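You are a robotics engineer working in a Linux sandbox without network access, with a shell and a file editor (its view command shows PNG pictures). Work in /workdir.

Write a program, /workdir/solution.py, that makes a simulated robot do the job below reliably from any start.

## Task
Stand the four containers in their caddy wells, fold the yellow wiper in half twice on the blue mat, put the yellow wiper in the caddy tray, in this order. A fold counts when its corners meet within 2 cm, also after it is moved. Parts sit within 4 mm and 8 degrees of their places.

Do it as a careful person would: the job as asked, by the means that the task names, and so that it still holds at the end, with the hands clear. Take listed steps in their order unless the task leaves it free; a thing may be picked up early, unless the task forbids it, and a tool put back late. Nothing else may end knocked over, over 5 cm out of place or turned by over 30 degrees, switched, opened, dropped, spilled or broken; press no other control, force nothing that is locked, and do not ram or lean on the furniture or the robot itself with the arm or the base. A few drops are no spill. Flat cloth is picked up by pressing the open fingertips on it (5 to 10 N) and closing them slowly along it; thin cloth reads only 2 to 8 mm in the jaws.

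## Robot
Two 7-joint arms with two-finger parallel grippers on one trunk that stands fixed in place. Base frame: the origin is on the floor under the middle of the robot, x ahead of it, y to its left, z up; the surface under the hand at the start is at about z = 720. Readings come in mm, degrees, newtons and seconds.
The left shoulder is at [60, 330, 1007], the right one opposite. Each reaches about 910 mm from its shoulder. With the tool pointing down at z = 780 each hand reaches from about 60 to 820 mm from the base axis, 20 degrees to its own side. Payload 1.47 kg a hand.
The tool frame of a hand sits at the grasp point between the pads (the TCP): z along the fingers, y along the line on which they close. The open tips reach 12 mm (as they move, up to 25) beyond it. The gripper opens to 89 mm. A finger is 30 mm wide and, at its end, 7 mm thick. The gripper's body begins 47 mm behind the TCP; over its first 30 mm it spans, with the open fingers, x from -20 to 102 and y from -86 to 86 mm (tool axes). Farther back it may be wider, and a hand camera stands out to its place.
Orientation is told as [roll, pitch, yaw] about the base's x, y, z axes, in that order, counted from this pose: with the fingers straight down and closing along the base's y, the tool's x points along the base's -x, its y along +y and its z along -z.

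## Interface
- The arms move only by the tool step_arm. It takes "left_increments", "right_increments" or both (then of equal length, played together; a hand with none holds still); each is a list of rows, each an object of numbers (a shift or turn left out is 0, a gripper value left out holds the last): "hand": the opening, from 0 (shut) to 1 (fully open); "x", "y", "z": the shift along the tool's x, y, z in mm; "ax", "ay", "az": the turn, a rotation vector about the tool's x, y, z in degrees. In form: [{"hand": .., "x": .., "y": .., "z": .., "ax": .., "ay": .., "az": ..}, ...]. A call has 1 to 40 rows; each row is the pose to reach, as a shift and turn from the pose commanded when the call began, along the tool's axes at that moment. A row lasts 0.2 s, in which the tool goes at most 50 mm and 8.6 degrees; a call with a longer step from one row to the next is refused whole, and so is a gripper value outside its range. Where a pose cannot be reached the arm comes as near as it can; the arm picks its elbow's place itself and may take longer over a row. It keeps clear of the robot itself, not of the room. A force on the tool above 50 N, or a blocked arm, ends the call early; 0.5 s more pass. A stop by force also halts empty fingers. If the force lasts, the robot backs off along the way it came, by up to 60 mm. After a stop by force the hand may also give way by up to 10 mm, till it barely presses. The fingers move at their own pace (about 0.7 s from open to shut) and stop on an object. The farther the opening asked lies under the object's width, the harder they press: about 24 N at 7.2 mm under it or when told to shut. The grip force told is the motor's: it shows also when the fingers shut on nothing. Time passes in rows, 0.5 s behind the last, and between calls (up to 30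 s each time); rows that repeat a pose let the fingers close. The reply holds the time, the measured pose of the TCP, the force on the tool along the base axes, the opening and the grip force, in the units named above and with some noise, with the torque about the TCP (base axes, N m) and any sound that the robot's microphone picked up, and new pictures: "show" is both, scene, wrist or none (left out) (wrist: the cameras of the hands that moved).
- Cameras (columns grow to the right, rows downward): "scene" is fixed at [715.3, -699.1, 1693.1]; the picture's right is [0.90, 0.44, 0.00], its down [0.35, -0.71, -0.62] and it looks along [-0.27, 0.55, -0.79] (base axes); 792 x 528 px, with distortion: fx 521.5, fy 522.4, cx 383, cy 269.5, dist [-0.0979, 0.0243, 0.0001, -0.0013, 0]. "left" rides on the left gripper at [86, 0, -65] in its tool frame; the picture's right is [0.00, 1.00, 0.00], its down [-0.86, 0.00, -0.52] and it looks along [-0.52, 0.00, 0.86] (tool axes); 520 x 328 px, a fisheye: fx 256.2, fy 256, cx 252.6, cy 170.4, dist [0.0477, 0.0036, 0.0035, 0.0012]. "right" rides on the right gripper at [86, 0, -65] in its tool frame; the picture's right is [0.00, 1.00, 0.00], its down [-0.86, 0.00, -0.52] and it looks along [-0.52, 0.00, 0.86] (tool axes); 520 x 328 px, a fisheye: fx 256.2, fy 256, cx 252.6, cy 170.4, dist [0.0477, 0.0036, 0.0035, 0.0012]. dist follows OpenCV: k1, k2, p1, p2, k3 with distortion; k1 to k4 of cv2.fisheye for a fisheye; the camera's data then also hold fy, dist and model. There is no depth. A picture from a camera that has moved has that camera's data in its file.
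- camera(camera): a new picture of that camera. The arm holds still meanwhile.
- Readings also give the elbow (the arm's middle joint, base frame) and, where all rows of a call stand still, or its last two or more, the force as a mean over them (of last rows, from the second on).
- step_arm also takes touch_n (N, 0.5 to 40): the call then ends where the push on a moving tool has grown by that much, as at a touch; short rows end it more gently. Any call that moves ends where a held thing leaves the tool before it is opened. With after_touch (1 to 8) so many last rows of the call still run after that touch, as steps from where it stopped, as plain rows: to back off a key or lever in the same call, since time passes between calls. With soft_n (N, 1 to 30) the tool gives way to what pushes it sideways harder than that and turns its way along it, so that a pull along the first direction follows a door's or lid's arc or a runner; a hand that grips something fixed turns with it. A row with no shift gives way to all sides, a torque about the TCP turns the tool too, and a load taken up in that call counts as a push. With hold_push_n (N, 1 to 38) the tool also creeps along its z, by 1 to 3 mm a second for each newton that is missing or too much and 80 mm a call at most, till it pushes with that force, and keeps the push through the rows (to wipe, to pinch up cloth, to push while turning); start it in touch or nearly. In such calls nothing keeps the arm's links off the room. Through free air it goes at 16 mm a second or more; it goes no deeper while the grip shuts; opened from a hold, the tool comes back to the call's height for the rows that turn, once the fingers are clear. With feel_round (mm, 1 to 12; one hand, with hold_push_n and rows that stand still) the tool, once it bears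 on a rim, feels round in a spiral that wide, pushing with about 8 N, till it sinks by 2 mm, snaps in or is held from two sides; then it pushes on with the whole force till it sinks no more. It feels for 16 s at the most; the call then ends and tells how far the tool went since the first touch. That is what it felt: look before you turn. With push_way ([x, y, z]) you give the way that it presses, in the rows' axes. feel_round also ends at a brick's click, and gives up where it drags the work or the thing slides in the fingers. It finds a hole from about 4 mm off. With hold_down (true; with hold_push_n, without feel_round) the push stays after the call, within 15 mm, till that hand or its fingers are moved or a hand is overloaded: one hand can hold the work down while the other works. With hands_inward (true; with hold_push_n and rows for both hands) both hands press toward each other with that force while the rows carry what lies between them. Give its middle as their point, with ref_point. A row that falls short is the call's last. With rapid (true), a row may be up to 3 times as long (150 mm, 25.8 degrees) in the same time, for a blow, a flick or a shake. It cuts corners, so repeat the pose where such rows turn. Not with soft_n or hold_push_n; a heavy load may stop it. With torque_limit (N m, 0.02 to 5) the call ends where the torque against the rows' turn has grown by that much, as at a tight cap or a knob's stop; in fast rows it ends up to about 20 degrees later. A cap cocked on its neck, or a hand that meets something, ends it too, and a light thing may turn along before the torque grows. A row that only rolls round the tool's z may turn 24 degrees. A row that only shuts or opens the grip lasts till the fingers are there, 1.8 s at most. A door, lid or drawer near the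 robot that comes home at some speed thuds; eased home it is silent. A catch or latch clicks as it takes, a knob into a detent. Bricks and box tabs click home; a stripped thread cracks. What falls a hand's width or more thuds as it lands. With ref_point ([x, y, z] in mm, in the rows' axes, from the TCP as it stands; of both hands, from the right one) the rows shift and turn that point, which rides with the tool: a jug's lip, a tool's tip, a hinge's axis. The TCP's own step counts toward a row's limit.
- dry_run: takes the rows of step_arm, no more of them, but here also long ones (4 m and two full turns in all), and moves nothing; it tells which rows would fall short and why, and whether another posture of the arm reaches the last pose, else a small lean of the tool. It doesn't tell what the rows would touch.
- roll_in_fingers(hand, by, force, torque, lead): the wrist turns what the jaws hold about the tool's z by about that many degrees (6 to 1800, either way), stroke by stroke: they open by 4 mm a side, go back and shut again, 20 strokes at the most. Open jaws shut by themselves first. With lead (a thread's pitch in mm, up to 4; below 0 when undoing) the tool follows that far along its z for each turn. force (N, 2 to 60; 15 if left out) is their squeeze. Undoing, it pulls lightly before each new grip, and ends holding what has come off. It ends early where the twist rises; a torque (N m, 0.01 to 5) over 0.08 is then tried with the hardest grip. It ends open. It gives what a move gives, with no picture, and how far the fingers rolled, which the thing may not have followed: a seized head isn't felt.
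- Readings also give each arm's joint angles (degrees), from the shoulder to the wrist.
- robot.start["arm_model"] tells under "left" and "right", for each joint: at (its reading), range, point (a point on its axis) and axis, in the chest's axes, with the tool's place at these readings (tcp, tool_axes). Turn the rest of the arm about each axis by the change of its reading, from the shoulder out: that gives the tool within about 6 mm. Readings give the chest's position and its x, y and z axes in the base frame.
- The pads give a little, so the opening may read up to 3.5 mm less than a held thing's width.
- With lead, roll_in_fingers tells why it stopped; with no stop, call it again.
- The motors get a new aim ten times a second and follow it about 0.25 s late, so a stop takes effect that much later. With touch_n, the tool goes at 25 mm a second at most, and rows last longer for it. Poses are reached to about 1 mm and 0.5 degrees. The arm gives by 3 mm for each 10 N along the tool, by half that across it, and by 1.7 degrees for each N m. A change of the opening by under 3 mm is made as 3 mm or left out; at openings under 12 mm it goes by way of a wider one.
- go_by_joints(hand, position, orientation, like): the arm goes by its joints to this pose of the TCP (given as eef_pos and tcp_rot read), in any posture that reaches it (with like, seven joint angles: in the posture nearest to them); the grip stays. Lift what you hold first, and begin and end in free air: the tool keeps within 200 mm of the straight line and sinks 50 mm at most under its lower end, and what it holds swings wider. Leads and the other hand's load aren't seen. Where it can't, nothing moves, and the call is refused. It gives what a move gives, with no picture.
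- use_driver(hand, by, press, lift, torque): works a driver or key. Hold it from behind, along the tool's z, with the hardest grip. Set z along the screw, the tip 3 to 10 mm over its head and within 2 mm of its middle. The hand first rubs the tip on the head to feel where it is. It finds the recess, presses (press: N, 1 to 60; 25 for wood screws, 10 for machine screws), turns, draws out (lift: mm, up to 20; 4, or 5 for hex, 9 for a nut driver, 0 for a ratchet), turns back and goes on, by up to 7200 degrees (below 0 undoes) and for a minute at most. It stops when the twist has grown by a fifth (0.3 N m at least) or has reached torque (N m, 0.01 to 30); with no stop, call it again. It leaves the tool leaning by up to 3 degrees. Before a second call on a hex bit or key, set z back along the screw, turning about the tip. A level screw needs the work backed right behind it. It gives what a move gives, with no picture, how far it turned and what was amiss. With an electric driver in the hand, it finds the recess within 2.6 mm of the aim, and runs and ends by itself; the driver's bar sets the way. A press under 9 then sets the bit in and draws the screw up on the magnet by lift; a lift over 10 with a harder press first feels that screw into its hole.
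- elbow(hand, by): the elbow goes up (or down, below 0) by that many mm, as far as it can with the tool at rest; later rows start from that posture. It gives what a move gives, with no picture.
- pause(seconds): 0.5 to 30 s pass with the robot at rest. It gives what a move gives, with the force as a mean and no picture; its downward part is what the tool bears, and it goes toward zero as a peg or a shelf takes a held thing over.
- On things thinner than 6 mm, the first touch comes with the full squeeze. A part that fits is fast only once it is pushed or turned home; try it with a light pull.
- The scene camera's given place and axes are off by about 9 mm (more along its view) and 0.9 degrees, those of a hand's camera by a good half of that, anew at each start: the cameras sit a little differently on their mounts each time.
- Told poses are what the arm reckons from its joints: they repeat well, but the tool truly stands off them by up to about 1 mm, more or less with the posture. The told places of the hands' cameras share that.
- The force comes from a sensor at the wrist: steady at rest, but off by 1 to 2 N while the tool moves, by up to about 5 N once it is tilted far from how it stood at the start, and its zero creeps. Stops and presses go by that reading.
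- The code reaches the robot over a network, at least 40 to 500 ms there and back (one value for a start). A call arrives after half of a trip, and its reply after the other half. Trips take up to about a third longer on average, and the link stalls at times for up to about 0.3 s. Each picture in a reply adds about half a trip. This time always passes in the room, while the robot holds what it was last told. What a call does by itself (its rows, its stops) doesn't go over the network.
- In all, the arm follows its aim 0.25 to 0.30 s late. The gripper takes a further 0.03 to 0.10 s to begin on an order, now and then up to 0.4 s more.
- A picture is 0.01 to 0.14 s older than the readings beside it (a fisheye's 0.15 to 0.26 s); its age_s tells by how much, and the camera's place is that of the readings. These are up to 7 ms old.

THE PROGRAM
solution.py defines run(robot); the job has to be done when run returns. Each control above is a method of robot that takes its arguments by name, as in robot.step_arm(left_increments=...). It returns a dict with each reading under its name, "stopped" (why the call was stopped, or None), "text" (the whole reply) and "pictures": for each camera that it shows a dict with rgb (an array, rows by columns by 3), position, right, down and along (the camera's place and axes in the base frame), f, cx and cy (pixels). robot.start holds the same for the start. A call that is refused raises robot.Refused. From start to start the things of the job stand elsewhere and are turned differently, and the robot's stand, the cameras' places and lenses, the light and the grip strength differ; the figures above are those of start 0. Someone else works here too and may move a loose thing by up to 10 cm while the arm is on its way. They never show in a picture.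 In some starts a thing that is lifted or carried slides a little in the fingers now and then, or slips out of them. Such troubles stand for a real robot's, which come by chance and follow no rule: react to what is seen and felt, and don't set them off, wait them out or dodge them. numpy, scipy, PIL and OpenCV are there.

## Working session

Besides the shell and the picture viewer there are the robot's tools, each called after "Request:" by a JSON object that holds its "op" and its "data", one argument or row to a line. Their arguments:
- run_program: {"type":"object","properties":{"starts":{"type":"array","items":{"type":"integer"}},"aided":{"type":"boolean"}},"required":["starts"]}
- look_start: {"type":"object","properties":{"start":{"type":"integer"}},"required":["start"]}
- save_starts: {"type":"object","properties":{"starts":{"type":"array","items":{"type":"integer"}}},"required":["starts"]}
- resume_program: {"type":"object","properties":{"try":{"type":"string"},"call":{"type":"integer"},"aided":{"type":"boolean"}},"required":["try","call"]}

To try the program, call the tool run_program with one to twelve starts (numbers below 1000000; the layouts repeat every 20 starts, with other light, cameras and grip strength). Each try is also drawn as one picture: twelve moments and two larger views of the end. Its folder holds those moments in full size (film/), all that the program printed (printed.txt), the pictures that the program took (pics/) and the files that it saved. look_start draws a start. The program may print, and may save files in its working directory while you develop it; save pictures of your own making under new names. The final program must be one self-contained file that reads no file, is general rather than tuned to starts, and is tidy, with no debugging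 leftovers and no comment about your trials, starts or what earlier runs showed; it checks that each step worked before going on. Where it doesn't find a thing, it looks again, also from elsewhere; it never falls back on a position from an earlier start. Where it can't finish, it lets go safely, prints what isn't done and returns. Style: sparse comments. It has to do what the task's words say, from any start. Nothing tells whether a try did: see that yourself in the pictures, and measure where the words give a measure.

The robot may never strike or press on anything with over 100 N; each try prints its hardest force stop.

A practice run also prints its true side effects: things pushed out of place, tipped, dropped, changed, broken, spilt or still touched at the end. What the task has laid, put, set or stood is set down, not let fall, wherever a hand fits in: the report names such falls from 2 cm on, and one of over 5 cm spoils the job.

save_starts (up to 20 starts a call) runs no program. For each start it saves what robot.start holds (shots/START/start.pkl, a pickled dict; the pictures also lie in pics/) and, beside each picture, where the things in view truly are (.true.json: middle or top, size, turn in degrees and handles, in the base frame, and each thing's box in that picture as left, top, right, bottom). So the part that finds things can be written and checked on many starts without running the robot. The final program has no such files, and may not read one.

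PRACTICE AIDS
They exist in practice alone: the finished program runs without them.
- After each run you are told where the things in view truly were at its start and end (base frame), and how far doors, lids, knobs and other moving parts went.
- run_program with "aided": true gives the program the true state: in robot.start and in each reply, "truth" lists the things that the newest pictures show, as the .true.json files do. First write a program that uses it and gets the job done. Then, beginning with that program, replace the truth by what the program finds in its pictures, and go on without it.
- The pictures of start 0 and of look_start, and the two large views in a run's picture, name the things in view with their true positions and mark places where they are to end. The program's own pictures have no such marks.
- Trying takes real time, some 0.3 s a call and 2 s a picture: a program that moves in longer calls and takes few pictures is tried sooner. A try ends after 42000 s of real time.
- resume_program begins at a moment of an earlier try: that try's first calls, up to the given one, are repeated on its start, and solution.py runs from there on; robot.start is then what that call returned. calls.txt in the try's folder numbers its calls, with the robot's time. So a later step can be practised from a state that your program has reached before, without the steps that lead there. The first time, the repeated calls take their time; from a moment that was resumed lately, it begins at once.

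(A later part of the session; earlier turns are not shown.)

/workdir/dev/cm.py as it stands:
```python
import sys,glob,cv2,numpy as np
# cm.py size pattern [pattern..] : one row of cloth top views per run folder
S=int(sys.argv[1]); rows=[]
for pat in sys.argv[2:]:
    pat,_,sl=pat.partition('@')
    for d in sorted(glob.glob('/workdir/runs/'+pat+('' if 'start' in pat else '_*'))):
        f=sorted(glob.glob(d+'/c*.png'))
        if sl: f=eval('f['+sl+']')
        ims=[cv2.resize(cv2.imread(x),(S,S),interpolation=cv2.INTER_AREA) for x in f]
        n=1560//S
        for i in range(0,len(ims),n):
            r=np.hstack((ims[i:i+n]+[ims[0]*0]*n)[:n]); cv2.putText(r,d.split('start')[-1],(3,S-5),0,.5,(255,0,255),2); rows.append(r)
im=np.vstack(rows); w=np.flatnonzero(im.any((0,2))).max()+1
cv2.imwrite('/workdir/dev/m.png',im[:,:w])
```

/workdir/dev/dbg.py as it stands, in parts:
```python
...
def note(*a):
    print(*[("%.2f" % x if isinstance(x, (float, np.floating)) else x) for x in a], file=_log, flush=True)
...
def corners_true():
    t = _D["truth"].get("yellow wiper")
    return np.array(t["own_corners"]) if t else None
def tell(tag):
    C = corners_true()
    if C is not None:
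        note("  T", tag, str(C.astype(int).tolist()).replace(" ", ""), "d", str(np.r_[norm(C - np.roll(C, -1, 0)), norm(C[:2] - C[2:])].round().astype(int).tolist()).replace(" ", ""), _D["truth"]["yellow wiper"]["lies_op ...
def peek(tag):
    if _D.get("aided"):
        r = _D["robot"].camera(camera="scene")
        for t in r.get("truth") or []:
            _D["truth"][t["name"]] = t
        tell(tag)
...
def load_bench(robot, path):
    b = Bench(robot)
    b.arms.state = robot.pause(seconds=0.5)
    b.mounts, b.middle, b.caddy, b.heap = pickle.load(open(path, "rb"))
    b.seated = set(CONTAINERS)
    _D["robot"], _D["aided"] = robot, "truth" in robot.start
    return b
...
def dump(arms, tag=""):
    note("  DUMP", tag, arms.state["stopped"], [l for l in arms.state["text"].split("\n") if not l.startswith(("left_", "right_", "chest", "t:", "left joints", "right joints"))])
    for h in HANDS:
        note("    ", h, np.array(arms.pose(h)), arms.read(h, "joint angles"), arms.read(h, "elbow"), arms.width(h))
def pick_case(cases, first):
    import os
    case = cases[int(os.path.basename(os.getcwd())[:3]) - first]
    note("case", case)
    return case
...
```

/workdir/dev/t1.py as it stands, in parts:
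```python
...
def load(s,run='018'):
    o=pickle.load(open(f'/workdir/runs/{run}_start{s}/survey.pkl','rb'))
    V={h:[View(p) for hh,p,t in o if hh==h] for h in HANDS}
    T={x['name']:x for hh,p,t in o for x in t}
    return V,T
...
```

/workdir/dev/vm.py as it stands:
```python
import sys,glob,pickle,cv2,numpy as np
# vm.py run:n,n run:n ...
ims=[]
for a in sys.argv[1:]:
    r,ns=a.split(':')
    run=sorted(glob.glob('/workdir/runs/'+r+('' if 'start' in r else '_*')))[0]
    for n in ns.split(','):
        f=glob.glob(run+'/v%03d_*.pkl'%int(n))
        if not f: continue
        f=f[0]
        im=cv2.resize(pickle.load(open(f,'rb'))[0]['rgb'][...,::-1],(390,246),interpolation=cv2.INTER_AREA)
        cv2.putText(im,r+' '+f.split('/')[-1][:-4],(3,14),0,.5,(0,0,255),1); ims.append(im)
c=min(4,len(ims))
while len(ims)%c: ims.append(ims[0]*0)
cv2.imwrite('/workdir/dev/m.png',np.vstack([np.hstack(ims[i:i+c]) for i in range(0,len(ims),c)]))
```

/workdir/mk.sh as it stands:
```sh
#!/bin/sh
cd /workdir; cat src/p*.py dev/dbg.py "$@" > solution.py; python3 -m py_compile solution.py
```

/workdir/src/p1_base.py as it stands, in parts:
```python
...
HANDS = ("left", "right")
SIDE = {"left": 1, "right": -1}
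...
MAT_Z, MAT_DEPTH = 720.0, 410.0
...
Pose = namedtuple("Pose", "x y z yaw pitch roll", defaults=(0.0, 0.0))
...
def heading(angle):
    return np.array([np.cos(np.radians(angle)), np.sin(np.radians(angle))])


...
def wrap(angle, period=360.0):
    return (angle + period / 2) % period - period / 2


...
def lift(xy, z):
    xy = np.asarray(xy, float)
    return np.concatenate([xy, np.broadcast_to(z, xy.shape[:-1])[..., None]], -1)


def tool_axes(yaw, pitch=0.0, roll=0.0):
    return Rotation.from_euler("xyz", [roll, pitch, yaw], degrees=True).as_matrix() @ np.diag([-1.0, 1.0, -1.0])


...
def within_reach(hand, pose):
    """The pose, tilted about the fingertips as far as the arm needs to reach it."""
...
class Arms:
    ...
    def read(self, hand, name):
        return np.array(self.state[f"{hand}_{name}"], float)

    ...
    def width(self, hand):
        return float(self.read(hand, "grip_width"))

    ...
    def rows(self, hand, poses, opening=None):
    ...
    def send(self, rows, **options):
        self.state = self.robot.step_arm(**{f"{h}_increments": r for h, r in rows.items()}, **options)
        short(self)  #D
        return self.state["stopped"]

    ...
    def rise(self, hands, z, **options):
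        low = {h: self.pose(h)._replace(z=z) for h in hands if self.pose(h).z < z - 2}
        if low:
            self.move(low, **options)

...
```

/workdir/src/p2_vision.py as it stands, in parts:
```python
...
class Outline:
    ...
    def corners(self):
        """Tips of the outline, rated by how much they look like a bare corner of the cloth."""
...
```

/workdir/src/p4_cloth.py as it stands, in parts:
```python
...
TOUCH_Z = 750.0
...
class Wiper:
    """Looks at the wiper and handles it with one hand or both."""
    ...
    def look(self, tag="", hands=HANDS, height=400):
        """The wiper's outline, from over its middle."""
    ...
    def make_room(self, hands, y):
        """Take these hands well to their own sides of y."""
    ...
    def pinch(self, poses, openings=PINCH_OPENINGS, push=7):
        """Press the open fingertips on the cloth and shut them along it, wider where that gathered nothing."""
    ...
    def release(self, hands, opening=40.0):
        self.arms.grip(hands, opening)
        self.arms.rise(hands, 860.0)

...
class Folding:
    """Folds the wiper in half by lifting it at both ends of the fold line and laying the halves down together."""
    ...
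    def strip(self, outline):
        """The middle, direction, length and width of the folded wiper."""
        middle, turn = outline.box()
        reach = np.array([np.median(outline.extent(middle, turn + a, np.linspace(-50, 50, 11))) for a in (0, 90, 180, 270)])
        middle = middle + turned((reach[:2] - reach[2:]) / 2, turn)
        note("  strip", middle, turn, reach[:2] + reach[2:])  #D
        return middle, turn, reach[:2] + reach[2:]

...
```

View /workdir/dev/m.png

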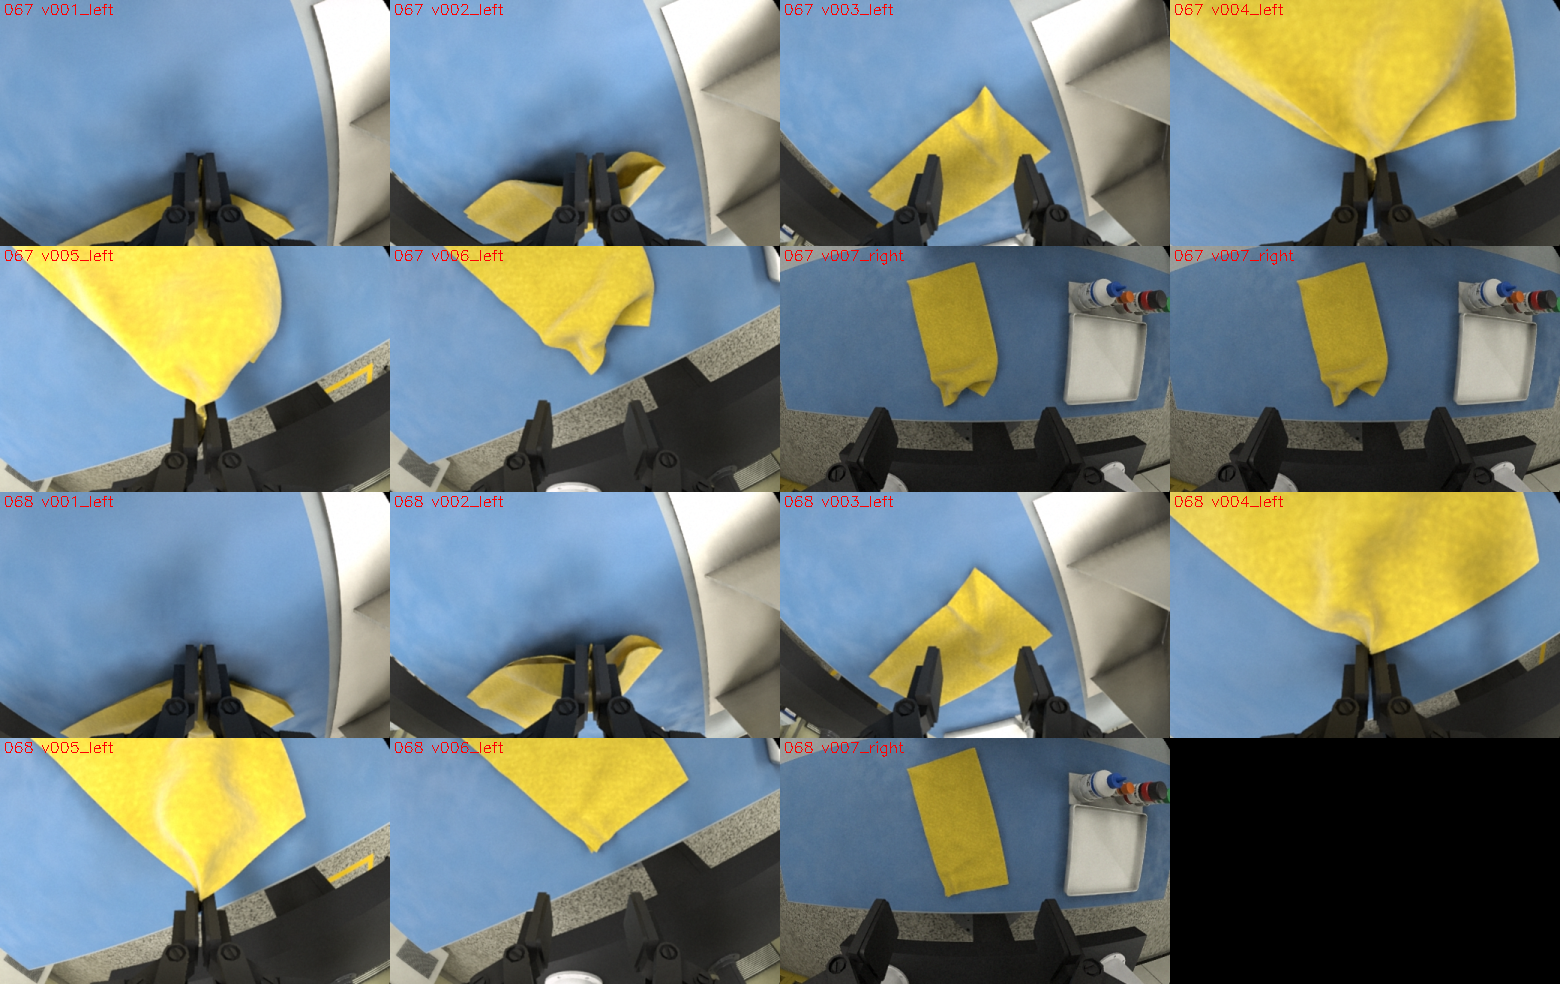

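```bash
cd /workdir && cat > dev/m7.py <<'E'
CASES = [dict(kind="over", th=45, lean=20), dict(kind="z")]
def tipped(tips, yaw, lean=0., toward=0.):
    axes = Rotation.from_rotvec(lean * lift(heading(toward + 90), 0), degrees=True).as_matrix() @ tool_axes(yaw)
    roll, pitch, y = Rotation.from_matrix(axes * [-1, 1, -1]).as_euler("xyz", degrees=True)
    return Pose(*(np.array(tips) - 24 * axes[:, 2]), yaw + wrap(y - yaw), pitch, roll)
def run(robot):
    case = pick_case(CASES, 69)
    b = load_bench(robot, "/workdir/runs/022_start4/bench.pkl"); arms = b.arms
    w = Wiper(b); f = Folding(w); w.spot = np.array([475., 98.])
    def go(poses, speed=80):
        arms.go({h: within_reach(h, p) for h, p in poses.items()}, speed=speed)
    try:
        o = w.look("once")
        mid, turn, size = f.strip(o)
        T = np.array([c.tip for c in o.corners()])
        at = lambda a: T[np.argmax(T @ heading(turn + a))]
        src = {h: at(45 * SIDE[h]) for h in HANDS}; dst = {h: at(135 * SIDE[h]) for h in HANDS}
        out = {h: turn + 45 * SIDE[h] for h in HANDS}
        note(src, dst)
        w.pinch({h: Pose(*(src[h] - 6 * heading(out[h])), 750, out[h] + 180) for h in HANDS}, (46.,), 5)
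        peek("pinched")
        if case["kind"] == "over":
            for s, hh in ((0.1, 45), (0.5, 115), (0.85, 55), (1.0, 12), (1.0, 7)):
                go({h: tipped(lift(src[h] + s * (dst[h] - src[h]) - 6 * heading(out[h] + SIDE[h] * case["th"] * s), 720 + hh), out[h] + 180 + SIDE[h] * case["th"] * s, case["lean"] * s, turn + 180) for h in HANDS})
        else:
            u = heading(turn)
            for ahead, hh in ((-20, 60), (-100, 200), (-30, 310), (0, 305), (-30, 265), (-80, 255), (-190, 150)):
                go({h: tipped(lift(src[h] + ahead * u - 8 * heading(out[h]), 720 + hh), out[h] + 180) for h in HANDS})
                if hh in (305, 255): peek("z")
            b.look("left"); b.look("right"); tell("half")
            shift = corners_true()[:2, :2].mean(0) - src["left"]
            for ahead, hh in ((-70, 95), (0, 14), (0, 5)):
                go({h: tipped(lift(src[h] + shift + ahead * u - 6 * heading(out[h]), 720 + hh), out[h] + 180) for h in HANDS})
        b.look("left"); tell("down")
        w.release(HANDS, 24)
        w.look("twice")
    except Exception as t:
        note("TROUBLE", repr(t)); dump(b.arms)
E
./mk.sh dev/m7.py
```

```text
(no output)
```

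Request:
{"op": "resume_program", "data": {
  "try": "050_start4",
  "call": 216,
  "aided": true
}}

```text
start 4: the program ran to its end; ended at 444 s after 26 calls; force stops 0; side effects: none; picture: runs/069_start4/film.png
truly, at the start (base frame, mm): rinse bottle middle [343.0, 574.0, 790.0], turned -36.0 degrees; swab canister middle [376.0, 434.0, 773.0], turned 156.0 degrees; duster can middle [426.0, 246.0, 782.0], turned -12.0 degrees; lens fluid vial middle [636.0, 189.0, 764.0], turned 6.0 degrees; yellow wiper middle [407.0, 59.0, 734.0], its own corners [[439.0, 111.0, 721.0], [511.0, 81.0, 739.0], [327.0, -43.0, 721.0], [357.0, 141.0, 721.0]], 33% lying open; blue mat top [480.0, 70.0, 720.0], turned -90.0 degrees; caddy tray top [420.0, -240.0, 724.0], turned -90.0 degrees; wipe-down caddy middle [456.0, -240.0, 737.0], turned -90.0 degrees; laser line leaflet middle [791.0, 50.0, 853.0], turned 90.0 degrees
truly, at the end (base frame, mm): rinse bottle middle [561.0, -158.0, 794.0], turned -37.0 degrees; swab canister middle [560.0, -335.0, 777.0], turned 156.0 degrees; duster can middle [561.0, -276.0, 786.0], turned -11.0 degrees; lens fluid vial middle [560.0, -220.0, 768.0], turned 7.0 degrees; yellow wiper middle [372.0, 68.0, 726.0], its own corners [[310.0, 132.0, 721.0], [314.0, 136.0, 724.0], [270.0, 112.0, 736.0], [298.0, 114.0, 740.0]], 28% lying open; blue mat top [480.0, 70.0, 720.0], turned -90.0 degrees; caddy tray top [420.0, -240.0, 724.0], turned -90.0 degrees
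```

Request:
{"op": "resume_program", "data": {
  "try": "050_start4",
  "call": 216,
  "aided": true
}}

```text
start 4: the program ran to its end; ended at 454 s after 33 calls; force stops 0; side effects: none; picture: runs/070_start4/film.png
truly, at the start (base frame, mm): rinse bottle middle [343.0, 574.0, 790.0], turned -36.0 degrees; swab canister middle [376.0, 434.0, 773.0], turned 156.0 degrees; duster can middle [426.0, 246.0, 782.0], turned -12.0 degrees; lens fluid vial middle [636.0, 189.0, 764.0], turned 6.0 degrees; yellow wiper middle [407.0, 59.0, 734.0], its own corners [[439.0, 111.0, 721.0], [511.0, 81.0, 739.0], [327.0, -43.0, 721.0], [357.0, 141.0, 721.0]], 33% lying open; blue mat top [480.0, 70.0, 720.0], turned -90.0 degrees; caddy tray top [420.0, -240.0, 724.0], turned -90.0 degrees; wipe-down caddy middle [456.0, -240.0, 737.0], turned -90.0 degrees; laser line leaflet middle [791.0, 50.0, 853.0], turned 90.0 degrees
truly, at the end (base frame, mm): rinse bottle middle [561.0, -158.0, 794.0], turned -37.0 degrees; swab canister middle [560.0, -335.0, 777.0], turned 156.0 degrees; duster can middle [561.0, -276.0, 786.0], turned -11.0 degrees; lens fluid vial middle [560.0, -220.0, 768.0], turned 7.0 degrees; yellow wiper middle [525.0, 42.0, 736.0], its own corners [[599.0, 117.0, 721.0], [541.0, 137.0, 721.0], [573.0, 109.0, 744.0], [498.0, 51.0, 738.0]], 27% lying open; blue mat top [480.0, 70.0, 720.0], turned -90.0 degrees; caddy tray top [420.0, -240.0, 724.0], turned -90.0 degrees; laser line leaflet middle [791.0, 50.0, 853.0], turned 90.0 degrees
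```

```bash
cd /workdir && cat runs/069*/log.txt runs/070*/log.txt; python3 dev/vm.py 069:2,3 070:2,3,4,5
```

```text
case {'kind': 'over', 'th': 45, 'lean': 20}
  T v1 once [[312,127,721],[315,130,724],[601,208,722],[598,202,721]] d [5,296,7,296,300,292] 0.52
  strip [475.4  98.1] 15.30 [298.5 147.5]
{'left': array([600.9, 208.2]), 'right': array([640.9,  66.5])} {'left': array([313.2, 128.9]), 'right': array([349.6, -12.2])}
  pinch 46.00 {'left': (2.3, 9.7, 744.7), 'right': (2.3, 3.6, 744.8)}
  T pinched [[312,126,721],[316,129,724],[596,201,726],[592,194,723]] d [6,289,9,288,294,284] 0.48
  T down [[312,131,721],[316,134,725],[315,118,732],[317,112,730]] d [6,17,7,22,17,23] 0.23
  T v3 twice [[310,132,721],[314,136,724],[270,112,736],[298,114,740]] d [6,52,28,29,47,32] 0.28
  T v4 twice [[310,132,721],[314,136,724],[270,112,736],[298,114,740]] d [6,52,28,29,47,32] 0.28
case {'kind': 'z'}
  T v1 once [[312,127,721],[315,130,724],[601,208,722],[598,202,721]] d [5,296,7,296,300,292] 0.52
  strip [475.4  98.1] 15.30 [298.5 147.5]
{'left': array([600.9, 208.2]), 'right': array([640.9,  66.5])} {'left': array([313.2, 128.9]), 'right': array([349.6, -12.2])}
  pinch 46.00 {'left': (1.7, 5.5, 744.6), 'right': (2.0, 23.7, 744.7)}
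  T pinched [[314,125,721],[317,127,724],[594,197,731],[594,196,720]] d [5,286,11,289,289,285] 0.48
  T z [[625,102,726],[581,145,745],[594,195,1035],[664,79,924]] d [64,295,175,203,324,208] 0.10
  T z [[613,110,721],[547,137,721],[516,174,985],[587,90,879]] d [71,268,153,161,288,170] 0.15
  T half [[596,109,721],[548,136,724],[411,144,880],[434,110,781]] d [55,208,107,173,246,130] 0.30
  T down [[596,119,721],[539,137,721],[566,111,735],[498,49,739]] d [60,40,92,122,34,99] 0.26
  T v5 twice [[599,117,721],[541,137,721],[573,109,744],[498,51,738]] d [61,48,95,122,36,98] 0.27
```

```bash
cd /workdir && python3 dev/vm.py 069:2,4 070:2,5
```

```text
(no output)
```

View /workdir/dev/m.png

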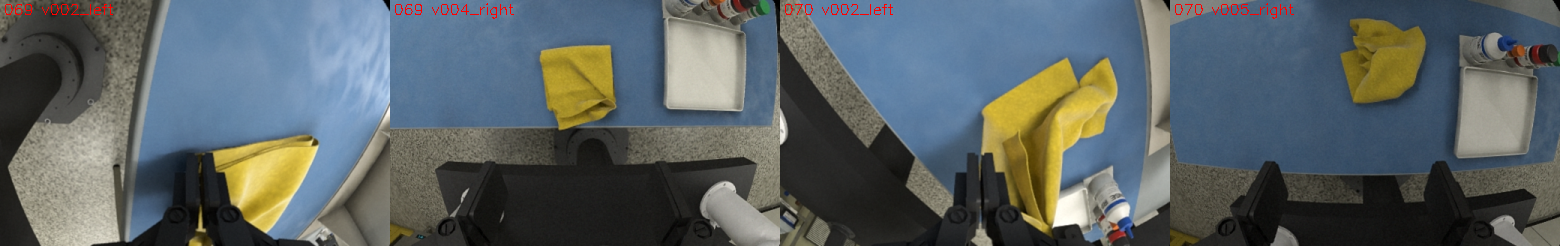

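```bash
cd /workdir && cat dev/zm.py; ls runs/069_start4/film; python3 - <<'E'
import cv2,pickle,numpy as np
a=pickle.load(open('/workdir/runs/069_start4/v002_left.pkl','rb'))[0]['rgb'][...,::-1]
a=cv2.resize(a[150:328,200:460],None,fx=2.5,fy=2.5,interpolation=cv2.INTER_CUBIC)
b=cv2.imread('/workdir/runs/069_start4/c004.png')[100:350,100:350]
b=cv2.resize(b,(a.shape[0],a.shape[0]),interpolation=cv2.INTER_CUBIC)
cv2.imwrite('/workdir/dev/m.png',np.hstack([a,b]))
E
```

```text
import sys,glob,pickle,cv2,numpy as np
# zm.py half scale run[:n,n] ... : zoomed crops round the fingertips
H=int(sys.argv[1]); S=float(sys.argv[2]); rows=[]
for a in sys.argv[3:]:
    r,_,ns=a.partition(':')
    d=glob.glob('/workdir/runs/'+r+'*')[0]
    fs=sorted(glob.glob(d+'/v*.pkl')) if not ns else [glob.glob(d+'/v%03d_*.pkl'%int(n))[0] for n in ns.split(',')]
    ims=[]
    for f in fs:
        p=pickle.load(open(f,'rb'))[0]; cx=int(p['cx'])
        im=cv2.resize(np.ascontiguousarray(p['rgb'][max(0,205-H):205+H,cx-H:cx+H,::-1]),None,fx=S,fy=S,interpolation=cv2.INTER_CUBIC)
        cv2.putText(im,r+' '+f.split('/')[-1][:-4],(3,14),0,.5,(0,0,255),1); ims.append(im)
    rows.append(np.hstack(ims))
W=max(r.shape[1] for r in rows)
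cv2.imwrite('/workdir/dev/m.png',np.vstack([np.pad(r,((0,0),(0,W-r.shape[1]),(0,0))) for r in rows]))
00_395s.png
01_395s.png
02_396s.png
03_396s.png
04_421s.png
05_421s.png
06_421s.png
07_421s.png
08_444s.png
09_444s.png
10_444s.png
11_444s.png
```

View /workdir/dev/m.png

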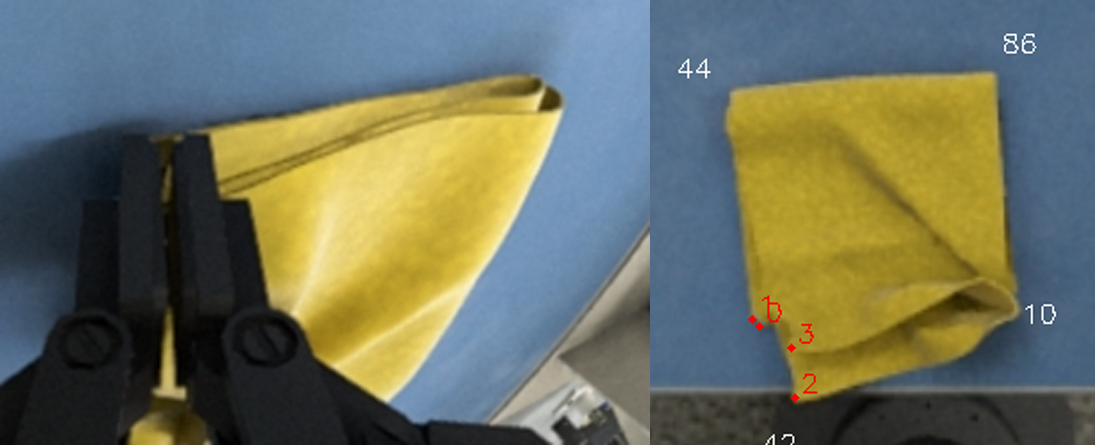

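```bash
cd /workdir && python3 - <<'E'
p='dev/m7.py'; s=open(p).read()
s=s.replace('CASES = [dict(kind="over", th=45, lean=20), dict(kind="z")]','CASES = [dict(kind="z", s=6, adv=11), dict(kind="z", s=11, adv=11), dict(kind="z", s=6, adv=18)]')
s=s.replace("pick_case(CASES, 69)","pick_case(CASES, 71)")
s=s.replace("""        w.pinch({h: Pose(*(src[h] - 6 * heading(out[h])), 750, out[h] + 180) for h in HANDS}, (46.,), 5)
        peek("pinched")""","""        nip(w, {h: (src[h], out[h], out[h] + 180) for h in HANDS}, case["s"], case["adv"])
        D = case["s"] + case["adv"]""")
s=s.replace("ahead * u - 8 * heading","ahead * u - D * heading").replace("ahead * u - 6 * heading","ahead * u - D * heading")
s=s.replace("""def run(robot):""","""def nip(w, corners, s, adv):
    arms = w.arms
    o = 2 * (s + 15) + 8.
    pose = lambda h, d, z: Pose(*(corners[h][0] - d * heading(corners[h][1])), z, corners[h][2])
    arms.rise(corners, 880.)
    for z, speed in ((880., 240), (775., 200), (750., 80)):
        arms.go({h: pose(h, s, z) for h in corners}, opening=o, speed=speed)
    ws = np.r_[[o] * 4, np.linspace(o, 14, 6)[1:], 0]; ds = s + adv * np.r_[[0] * 4, np.linspace(0, 1, 6)[1:], 1]
    arms.send({h: [dict(r, hand=float(x / 89)) for r, x in zip(arms.rows(h, [pose(h, d, arms.pose(h).z) for d in ds]), ws)] for h in corners}, hold_push_n=3)
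    peek("nip " + str([(arms.width(h), np.round(arms.pose(h)[:3]).tolist()) for h in corners]))
def run(robot):""")
s=s.replace('b.look("left"); b.look("right"); tell("half")','peek("half")').replace('b.look("left"); tell("down")','peek("down")').replace("if hh in (305, 255)","if hh == 305")
open(p,'w').write(s)
E
./mk.sh dev/m7.py
```

```text
(no output)
```

Request:
{"op": "resume_program", "data": {
  "try": "050_start4",
  "call": 216,
  "aided": true
}}

```text
start 4: the program ran to its end; ended at 450 s after 31 calls; force stops 0; side effects: none; picture: runs/071_start4/film.png
truly, at the start (base frame, mm): rinse bottle middle [343.0, 574.0, 790.0], turned -36.0 degrees; swab canister middle [376.0, 434.0, 773.0], turned 156.0 degrees; duster can middle [426.0, 246.0, 782.0], turned -12.0 degrees; lens fluid vial middle [636.0, 189.0, 764.0], turned 6.0 degrees; yellow wiper middle [407.0, 59.0, 734.0], its own corners [[439.0, 111.0, 721.0], [511.0, 81.0, 739.0], [327.0, -43.0, 721.0], [357.0, 141.0, 721.0]], 33% lying open; blue mat top [480.0, 70.0, 720.0], turned -90.0 degrees; caddy tray top [420.0, -240.0, 724.0], turned -90.0 degrees; wipe-down caddy middle [456.0, -240.0, 737.0], turned -90.0 degrees; laser line leaflet middle [791.0, 50.0, 853.0], turned 90.0 degrees
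truly, at the end (base frame, mm): rinse bottle middle [561.0, -158.0, 794.0], turned -37.0 degrees; swab canister middle [560.0, -335.0, 777.0], turned 156.0 degrees; duster can middle [561.0, -276.0, 786.0], turned -11.0 degrees; lens fluid vial middle [560.0, -220.0, 768.0], turned 7.0 degrees; yellow wiper middle [455.0, 80.0, 727.0], its own corners [[526.0, 172.0, 721.0], [467.0, 179.0, 721.0], [499.0, 161.0, 734.0], [488.0, 144.0, 723.0]], 30% lying open; blue mat top [480.0, 70.0, 720.0], turned -90.0 degrees; caddy tray top [420.0, -240.0, 724.0], turned -90.0 degrees; laser line leaflet middle [791.0, 50.0, 853.0], turned 90.0 degrees
```

Request:
{"op": "resume_program", "data": {
  "try": "050_start4",
  "call": 216,
  "aided": true
}}

```text
start 4: the program ran to its end; ended at 443 s after 31 calls; force stops 0; side effects: none; picture: runs/072_start4/film.png
truly, at the start (base frame, mm): rinse bottle middle [343.0, 574.0, 790.0], turned -36.0 degrees; swab canister middle [376.0, 434.0, 773.0], turned 156.0 degrees; duster can middle [426.0, 246.0, 782.0], turned -12.0 degrees; lens fluid vial middle [636.0, 189.0, 764.0], turned 6.0 degrees; yellow wiper middle [407.0, 59.0, 734.0], its own corners [[439.0, 111.0, 721.0], [511.0, 81.0, 739.0], [327.0, -43.0, 721.0], [357.0, 141.0, 721.0]], 33% lying open; blue mat top [480.0, 70.0, 720.0], turned -90.0 degrees; caddy tray top [420.0, -240.0, 724.0], turned -90.0 degrees; wipe-down caddy middle [456.0, -240.0, 737.0], turned -90.0 degrees; laser line leaflet middle [791.0, 50.0, 853.0], turned 90.0 degrees
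truly, at the end (base frame, mm): rinse bottle middle [561.0, -158.0, 794.0], turned -37.0 degrees; swab canister middle [560.0, -335.0, 777.0], turned 156.0 degrees; duster can middle [561.0, -276.0, 786.0], turned -11.0 degrees; lens fluid vial middle [560.0, -220.0, 768.0], turned 7.0 degrees; yellow wiper middle [425.0, 65.0, 729.0], its own corners [[519.0, 135.0, 721.0], [429.0, 165.0, 721.0], [475.0, 141.0, 729.0], [465.0, 124.0, 725.0]], 31% lying open; blue mat top [480.0, 70.0, 720.0], turned -90.0 degrees; caddy tray top [420.0, -240.0, 724.0], turned -90.0 degrees; laser line leaflet middle [791.0, 50.0, 853.0], turned 90.0 degrees
```

Request:
{"op": "resume_program", "data": {
  "try": "050_start4",
  "call": 216,
  "aided": true
}}

```text
start 4: the program ran to its end; ended at 449 s after 31 calls; force stops 0; side effects: none; picture: runs/073_start4/film.png
truly, at the start (base frame, mm): rinse bottle middle [343.0, 574.0, 790.0], turned -36.0 degrees; swab canister middle [376.0, 434.0, 773.0], turned 156.0 degrees; duster can middle [426.0, 246.0, 782.0], turned -12.0 degrees; lens fluid vial middle [636.0, 189.0, 764.0], turned 6.0 degrees; yellow wiper middle [407.0, 59.0, 734.0], its own corners [[439.0, 111.0, 721.0], [511.0, 81.0, 739.0], [327.0, -43.0, 721.0], [357.0, 141.0, 721.0]], 33% lying open; blue mat top [480.0, 70.0, 720.0], turned -90.0 degrees; caddy tray top [420.0, -240.0, 724.0], turned -90.0 degrees; wipe-down caddy middle [456.0, -240.0, 737.0], turned -90.0 degrees; laser line leaflet middle [791.0, 50.0, 853.0], turned 90.0 degrees
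truly, at the end (base frame, mm): rinse bottle middle [561.0, -158.0, 794.0], turned -37.0 degrees; swab canister middle [560.0, -335.0, 777.0], turned 156.0 degrees; duster can middle [561.0, -276.0, 786.0], turned -11.0 degrees; lens fluid vial middle [560.0, -220.0, 768.0], turned 7.0 degrees; yellow wiper middle [428.0, 91.0, 734.0], its own corners [[512.0, 156.0, 721.0], [448.0, 189.0, 724.0], [476.0, 160.0, 732.0], [466.0, 143.0, 724.0]], 24% lying open; blue mat top [480.0, 70.0, 720.0], turned -90.0 degrees; caddy tray top [420.0, -240.0, 724.0], turned -90.0 degrees; laser line leaflet middle [791.0, 50.0, 853.0], turned 90.0 degrees
```

```bash
cd /workdir && cat runs/07[123]*/log.txt | grep -v -E "once|strip|array"; python3 dev/cm.py 390 071@-1: 072@-1: 073@-1: && python3 -c "
import cv2,numpy as np
a=cv2.imread('dev/m.png'); cv2.imwrite('dev/m.png',np.hstack(np.split(a,3)))"
```

```text
case {'kind': 'z', 's': 6, 'adv': 11}
  T nip [(3.5, [593.0, 193.0, 745.0]), (2.3, [627.0, 76.0, 745.0])] [[312,127,721],[317,132,724],[594,196,731],[588,184,721]] d [8,284,17,282,290,276] 0.47
  T z [[583,194,756],[569,209,778],[594,196,1036],[587,181,1020]] d [30,260,23,264,280,244] 0.07
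  T half [[538,155,721],[477,175,721],[410,146,881],[404,131,866]] d [64,176,22,199,205,168] 0.26
  T down [[534,163,721],[472,177,721],[500,152,736],[493,137,722]] d [64,40,22,49,39,45] 0.29
  T v2 twice [[526,172,721],[467,179,721],[499,161,734],[488,144,723]] d [59,39,23,47,32,41] 0.30
case {'kind': 'z', 's': 11, 'adv': 11}
  T nip [(2.3, [589.0, 188.0, 745.0]), (2.9, [622.0, 78.0, 745.0])] [[315,126,721],[319,129,724],[594,196,732],[586,182,721]] d [6,283,20,277,288,272] 0.45
  T z [[567,160,752],[547,201,793],[594,197,1036],[586,183,1025]] d [61,248,20,275,288,236] 0.10
  T half [[522,129,721],[432,165,721],[411,146,881],[404,132,870]] d [97,162,19,190,195,155] 0.23
  T down [[519,135,721],[429,165,721],[471,136,737],[463,122,726]] d [95,53,20,58,51,55] 0.29
  T v2 twice [[519,135,721],[429,165,721],[475,141,729],[465,124,725]] d [95,52,20,55,45,55] 0.31
case {'kind': 'z', 's': 6, 'adv': 18}
  T nip [(3.5, [589.0, 186.0, 745.0]), (3.5, [620.0, 78.0, 745.0])] [[312,127,721],[317,131,724],[594,195,735],[586,182,721]] d [7,285,21,279,290,274] 0.45
  T z [[560,183,755],[538,217,787],[594,195,1039],[586,182,1024]] d [52,259,21,270,286,244] 0.09
  T half [[512,148,721],[453,187,724],[411,144,885],[404,131,871]] d [71,172,20,186,193,165] 0.20
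  T down [[512,157,721],[449,189,725],[476,155,739],[469,142,725]] d [71,46,20,46,40,51] 0.23
  T v2 twice [[512,156,721],[448,189,724],[476,160,732],[466,143,724]] d [72,41,21,48,38,49] 0.24
```

View /workdir/dev/m.png

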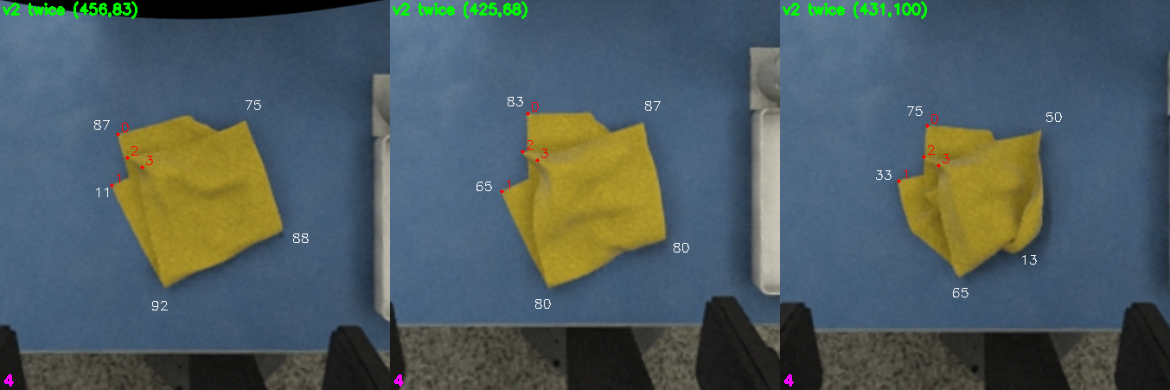

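```bash
cd /workdir && cat > dev/m6.py <<'E'
CASES = [dict(h=100, inset=22, o=70, z=749.5), dict(h=100, inset=40, o=80, z=752)]
def tipped(tips, yaw, pitch=0., roll=0.):
    return Pose(*(np.array(tips) - 24 * tool_axes(yaw, pitch, roll)[:, 2]), yaw, pitch, roll)
def run(robot):
    case = pick_case(CASES, 74)
    b = load_bench(robot, "/workdir/runs/022_start4/bench.pkl"); arms = b.arms
    w = Wiper(b); f = Folding(w); w.spot = np.array([475., 98.])
    try:
        mid, turn, size = np.array([475.6, 97.9]), 15.35, [298.5, 147.]
        line = turn + 90; v = heading(line)
        w.make_room(["left"], mid[1])
        C = mid - (size[1] / 2 - 17) * v; M = mid + size[1] / 2 * v
        w.pinch({"right": Pose(*C, TOUCH_Z, line)}, (50.,), 8)
        for h in (30, 65, case["h"]):
            R = M - np.sqrt(135 ** 2 - h ** 2) * v
            arms.go({"right": tipped(lift(R, MAT_Z + h), line, -15 * h / 100)}, speed=60)
        P = Pose(*(M - case["inset"] * v), 800, line + 180)
        arms.go({"left": P._replace(x=P.x + 50 * v[0], y=P.y + 50 * v[1], z=880)}, opening=89, rest=2); b.look("left"); tell("tent")
        arms.go({"left": P}, opening=case["o"]); arms.go({"left": P._replace(z=case["z"])}, speed=50, rest=2); b.look("left")
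        arms.send({"left": [{"hand": float(x / 89)} for x in list(np.arange(case["o"] - 9, 13, -9)) + [0]]})
        b.look("left"); tell("clamped %.1f" % arms.width("left"))
        R = np.array(P[:2]) - (147 - 17 - case["inset"]) * v
        for hl, hr in ((100, 110), (160, 160)):
            arms.go({"left": tipped(lift(P[:2], MAT_Z + hl), line + 180, -8), "right": tipped(lift(R, MAT_Z + hr), line, -8)}, speed=60)
        b.look("left"); tell("hang")
    except Exception as t:
        note("TROUBLE", repr(t)); dump(b.arms)
E
./mk.sh dev/m6.py
```

```text
(no output)
```

Request:
{"op": "resume_program", "data": {
  "try": "050_start4",
  "call": 216,
  "aided": true
}}

```text
start 4: the program ran to its end; ended at 455 s after 21 calls; force stops 0; side effects: wk wiper is still touched; picture: runs/074_start4/film.png
truly, at the start (base frame, mm): rinse bottle middle [343.0, 574.0, 790.0], turned -36.0 degrees; swab canister middle [376.0, 434.0, 773.0], turned 156.0 degrees; duster can middle [426.0, 246.0, 782.0], turned -12.0 degrees; lens fluid vial middle [636.0, 189.0, 764.0], turned 6.0 degrees; yellow wiper middle [407.0, 59.0, 734.0], its own corners [[439.0, 111.0, 721.0], [511.0, 81.0, 739.0], [327.0, -43.0, 721.0], [357.0, 141.0, 721.0]], 33% lying open; blue mat top [480.0, 70.0, 720.0], turned -90.0 degrees; caddy tray top [420.0, -240.0, 724.0], turned -90.0 degrees; wipe-down caddy middle [456.0, -240.0, 737.0], turned -90.0 degrees; laser line leaflet middle [791.0, 50.0, 853.0], turned 90.0 degrees
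truly, at the end (base frame, mm): rinse bottle middle [561.0, -158.0, 794.0], turned -37.0 degrees; swab canister middle [560.0, -335.0, 777.0], turned 156.0 degrees; duster can middle [561.0, -276.0, 786.0], turned -11.0 degrees; lens fluid vial middle [560.0, -220.0, 768.0], turned 7.0 degrees; yellow wiper middle [470.0, 118.0, 846.0], its own corners [[445.0, 200.0, 803.0], [424.0, 176.0, 817.0], [479.0, 201.0, 805.0], [454.0, 189.0, 792.0]], 9% lying open; blue mat top [480.0, 70.0, 720.0], turned -90.0 degrees; caddy tray top [420.0, -240.0, 724.0], turned -90.0 degrees; laser line leaflet middle [791.0, 50.0, 853.0], turned 90.0 degrees; wipe-down caddy middle [456.0, -240.0, 737.0], turned -90.0 degrees
```

Request:
{"op": "resume_program", "data": {
  "try": "050_start4",
  "call": 216,
  "aided": true
}}

```text
start 4: the program ran to its end; ended at 426 s after 15 calls; force stops 0; side effects: wk wiper is still touched; picture: runs/075_start4/film.png
truly, at the start (base frame, mm): rinse bottle middle [343.0, 574.0, 790.0], turned -36.0 degrees; swab canister middle [376.0, 434.0, 773.0], turned 156.0 degrees; duster can middle [426.0, 246.0, 782.0], turned -12.0 degrees; lens fluid vial middle [636.0, 189.0, 764.0], turned 6.0 degrees; yellow wiper middle [407.0, 59.0, 734.0], its own corners [[439.0, 111.0, 721.0], [511.0, 81.0, 739.0], [327.0, -43.0, 721.0], [357.0, 141.0, 721.0]], 33% lying open; blue mat top [480.0, 70.0, 720.0], turned -90.0 degrees; caddy tray top [420.0, -240.0, 724.0], turned -90.0 degrees; wipe-down caddy middle [456.0, -240.0, 737.0], turned -90.0 degrees; laser line leaflet middle [791.0, 50.0, 853.0], turned 90.0 degrees
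truly, at the end (base frame, mm): rinse bottle middle [561.0, -158.0, 794.0], turned -37.0 degrees; swab canister middle [560.0, -335.0, 777.0], turned 156.0 degrees; duster can middle [561.0, -276.0, 786.0], turned -11.0 degrees; lens fluid vial middle [560.0, -220.0, 768.0], turned 7.0 degrees; yellow wiper middle [471.0, 108.0, 755.0], its own corners [[356.0, 115.0, 721.0], [360.0, 118.0, 724.0], [564.0, 174.0, 722.0], [560.0, 171.0, 721.0]], 29% lying open; blue mat top [480.0, 70.0, 720.0], turned -90.0 degrees; caddy tray top [420.0, -240.0, 724.0], turned -90.0 degrees; laser line leaflet middle [791.0, 50.0, 853.0], turned 90.0 degrees; wipe-down caddy middle [456.0, -240.0, 737.0], turned -90.0 degrees
```

```bash
cd /workdir && cat runs/07[45]*/log.txt; python3 dev/vm.py 074:1,2,3,4 075:1,2,3,4
```

```text
case {'h': 100, 'inset': 22, 'o': 70, 'z': 749.5}
  pinch 50.00 {'right': (4.9, 2.7, 746.7)}
  T tent [[359,118,721],[363,123,724],[553,180,722],[551,177,721]] d [7,198,4,201,204,196] 0.28
  T clamped 8.1 [[389,129,721],[398,130,723],[536,178,722],[536,175,721]] d [9,146,3,154,155,145] 0.22
  T hang [[444,200,804],[423,176,818],[479,200,804],[451,188,792]] d [35,63,33,18,35,40] 0.09
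case {'h': 100, 'inset': 40, 'o': 80, 'z': 752}
  pinch 50.00 {'right': (5.5, 4.1, 746.8)}
  T tent [[353,113,721],[357,117,724],[569,173,722],[564,171,721]] d [6,219,5,219,224,214] 0.30
  SHORT left hand : row 1 (row 1: the arm would meet the other arm; short by 7.0 mm and 0.0 degrees) [[468, 132, 798, 286, -1, 0], [483, 71, 841, 105, -16, 0]] t 426.30
TROUBLE Trouble('a move ended early (out of reach)')
  DUMP  None ['left hand out of reach, approached as far as the arm can: row 1 (row 1: the arm would meet the other arm; short by 7.0 mm and 0.0 degrees)']
     left [468.4 131.8 797.9 285.6  -1.    0.2] [-18.8  17.8  44.  132.  -20.2  35.8 145.8] [ 191.1  336.1 1274.1] 80.00
     right [482.6  71.2 840.6 104.8 -15.9   0. ] [-87.  -52.3 109.2 102.   70.5  71.1  74.3] [  97.1  -84.9 1171.9] 5.20
```

View /workdir/dev/m.png

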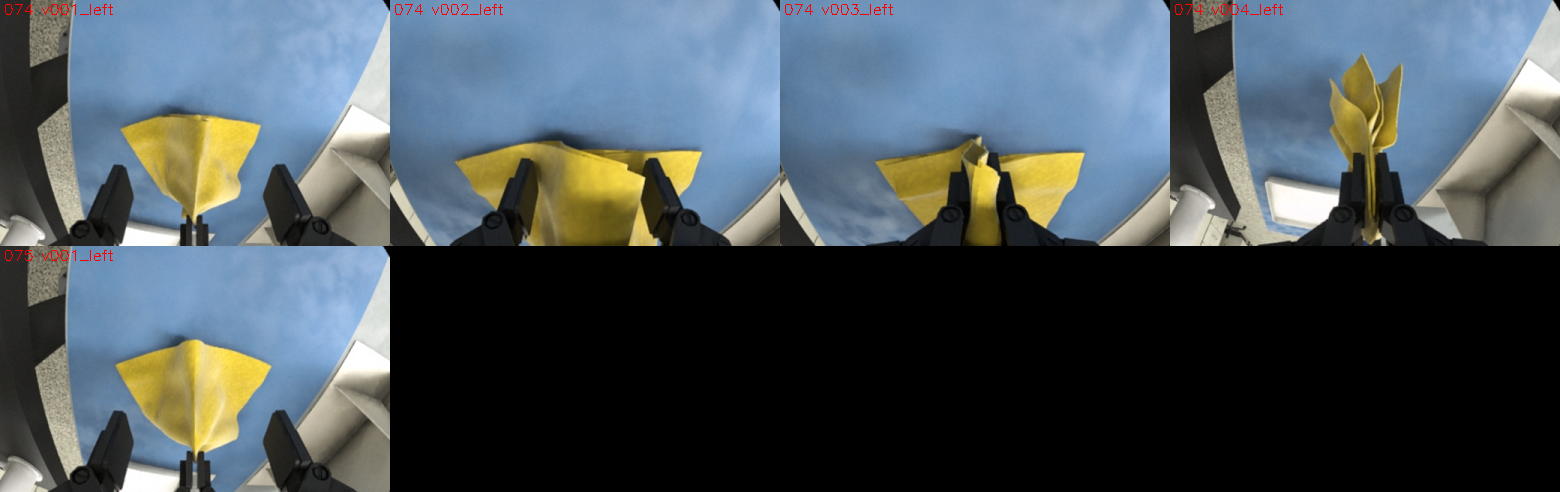

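```bash
cd /workdir && python3 - <<'E'
p='dev/m6.py'; s=open(p).read()
s=s.replace("CASES = [dict(h=100, inset=22, o=70, z=749.5), dict(h=100, inset=40, o=80, z=752)]","CASES = [dict(h=72, inset=20, o=54, z=749.5), dict(h=82, inset=28, o=54, z=758), dict(h=60, inset=22, o=50, z=749)]")
s=s.replace("CASES, 74","CASES, 76").replace("(30, 65, case","(25, 50, case").replace("-15 * h / 100","-20 * h / 100")
open(p,'w').write(s)
E
./mk.sh dev/m6.py
```

```text
(no output)
```

Request:
{"op": "resume_program", "data": {
  "try": "050_start4",
  "call": 216,
  "aided": true
}}

```text
start 4: the program ran to its end; ended at 449 s after 21 calls; force stops 0; side effects: wk wiper is still touched; picture: runs/076_start4/film.png
truly, at the start (base frame, mm): rinse bottle middle [343.0, 574.0, 790.0], turned -36.0 degrees; swab canister middle [376.0, 434.0, 773.0], turned 156.0 degrees; duster can middle [426.0, 246.0, 782.0], turned -12.0 degrees; lens fluid vial middle [636.0, 189.0, 764.0], turned 6.0 degrees; yellow wiper middle [407.0, 59.0, 734.0], its own corners [[439.0, 111.0, 721.0], [511.0, 81.0, 739.0], [327.0, -43.0, 721.0], [357.0, 141.0, 721.0]], 33% lying open; blue mat top [480.0, 70.0, 720.0], turned -90.0 degrees; caddy tray top [420.0, -240.0, 724.0], turned -90.0 degrees; wipe-down caddy middle [456.0, -240.0, 737.0], turned -90.0 degrees; laser line leaflet middle [791.0, 50.0, 853.0], turned 90.0 degrees
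truly, at the end (base frame, mm): rinse bottle middle [561.0, -158.0, 794.0], turned -37.0 degrees; swab canister middle [560.0, -335.0, 777.0], turned 156.0 degrees; duster can middle [561.0, -276.0, 786.0], turned -11.0 degrees; lens fluid vial middle [560.0, -220.0, 768.0], turned 7.0 degrees; yellow wiper middle [476.0, 106.0, 819.0], its own corners [[457.0, 133.0, 721.0], [428.0, 167.0, 781.0], [466.0, 182.0, 773.0], [497.0, 138.0, 721.0]], 11% lying open; caddy tray top [420.0, -240.0, 724.0], turned -90.0 degrees; laser line leaflet middle [791.0, 50.0, 853.0], turned 90.0 degrees; wipe-down caddy middle [456.0, -240.0, 737.0], turned -90.0 degrees
```

Request:
{"op": "resume_program", "data": {
  "try": "050_start4",
  "call": 216,
  "aided": true
}}

```text
start 4: the program ran to its end; ended at 454 s after 21 calls; force stops 0; side effects: wk wiper is still touched; picture: runs/077_start4/film.png
truly, at the start (base frame, mm): rinse bottle middle [343.0, 574.0, 790.0], turned -36.0 degrees; swab canister middle [376.0, 434.0, 773.0], turned 156.0 degrees; duster can middle [426.0, 246.0, 782.0], turned -12.0 degrees; lens fluid vial middle [636.0, 189.0, 764.0], turned 6.0 degrees; yellow wiper middle [407.0, 59.0, 734.0], its own corners [[439.0, 111.0, 721.0], [511.0, 81.0, 739.0], [327.0, -43.0, 721.0], [357.0, 141.0, 721.0]], 33% lying open; blue mat top [480.0, 70.0, 720.0], turned -90.0 degrees; caddy tray top [420.0, -240.0, 724.0], turned -90.0 degrees; wipe-down caddy middle [456.0, -240.0, 737.0], turned -90.0 degrees; laser line leaflet middle [791.0, 50.0, 853.0], turned 90.0 degrees
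truly, at the end (base frame, mm): rinse bottle middle [561.0, -158.0, 794.0], turned -37.0 degrees; swab canister middle [560.0, -335.0, 777.0], turned 156.0 degrees; duster can middle [561.0, -276.0, 786.0], turned -11.0 degrees; lens fluid vial middle [560.0, -220.0, 768.0], turned 7.0 degrees; yellow wiper middle [472.0, 109.0, 848.0], its own corners [[414.0, 145.0, 794.0], [415.0, 129.0, 810.0], [460.0, 163.0, 796.0], [432.0, 132.0, 786.0]], 13% lying open; blue mat top [480.0, 70.0, 720.0], turned -90.0 degrees; caddy tray top [420.0, -240.0, 724.0], turned -90.0 degrees; laser line leaflet middle [791.0, 50.0, 853.0], turned 90.0 degrees; wipe-down caddy middle [456.0, -240.0, 737.0], turned -90.0 degrees
```

Request:
{"op": "resume_program", "data": {
  "try": "050_start4",
  "call": 216,
  "aided": true
}}

```text
start 4: the program ran to its end; ended at 449 s after 21 calls; force stops 0; side effects: wk wiper is still touched; picture: runs/078_start4/film.png
truly, at the start (base frame, mm): rinse bottle middle [343.0, 574.0, 790.0], turned -36.0 degrees; swab canister middle [376.0, 434.0, 773.0], turned 156.0 degrees; duster can middle [426.0, 246.0, 782.0], turned -12.0 degrees; lens fluid vial middle [636.0, 189.0, 764.0], turned 6.0 degrees; yellow wiper middle [407.0, 59.0, 734.0], its own corners [[439.0, 111.0, 721.0], [511.0, 81.0, 739.0], [327.0, -43.0, 721.0], [357.0, 141.0, 721.0]], 33% lying open; blue mat top [480.0, 70.0, 720.0], turned -90.0 degrees; caddy tray top [420.0, -240.0, 724.0], turned -90.0 degrees; wipe-down caddy middle [456.0, -240.0, 737.0], turned -90.0 degrees; laser line leaflet middle [791.0, 50.0, 853.0], turned 90.0 degrees
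truly, at the end (base frame, mm): rinse bottle middle [561.0, -158.0, 794.0], turned -37.0 degrees; swab canister middle [560.0, -335.0, 777.0], turned 156.0 degrees; duster can middle [561.0, -276.0, 786.0], turned -11.0 degrees; lens fluid vial middle [560.0, -220.0, 768.0], turned 7.0 degrees; yellow wiper middle [477.0, 99.0, 815.0], its own corners [[453.0, 119.0, 721.0], [428.0, 162.0, 774.0], [472.0, 189.0, 765.0], [502.0, 125.0, 721.0]], 10% lying open; caddy tray top [420.0, -240.0, 724.0], turned -90.0 degrees; laser line leaflet middle [791.0, 50.0, 853.0], turned 90.0 degrees; wipe-down caddy middle [456.0, -240.0, 737.0], turned -90.0 degrees
```

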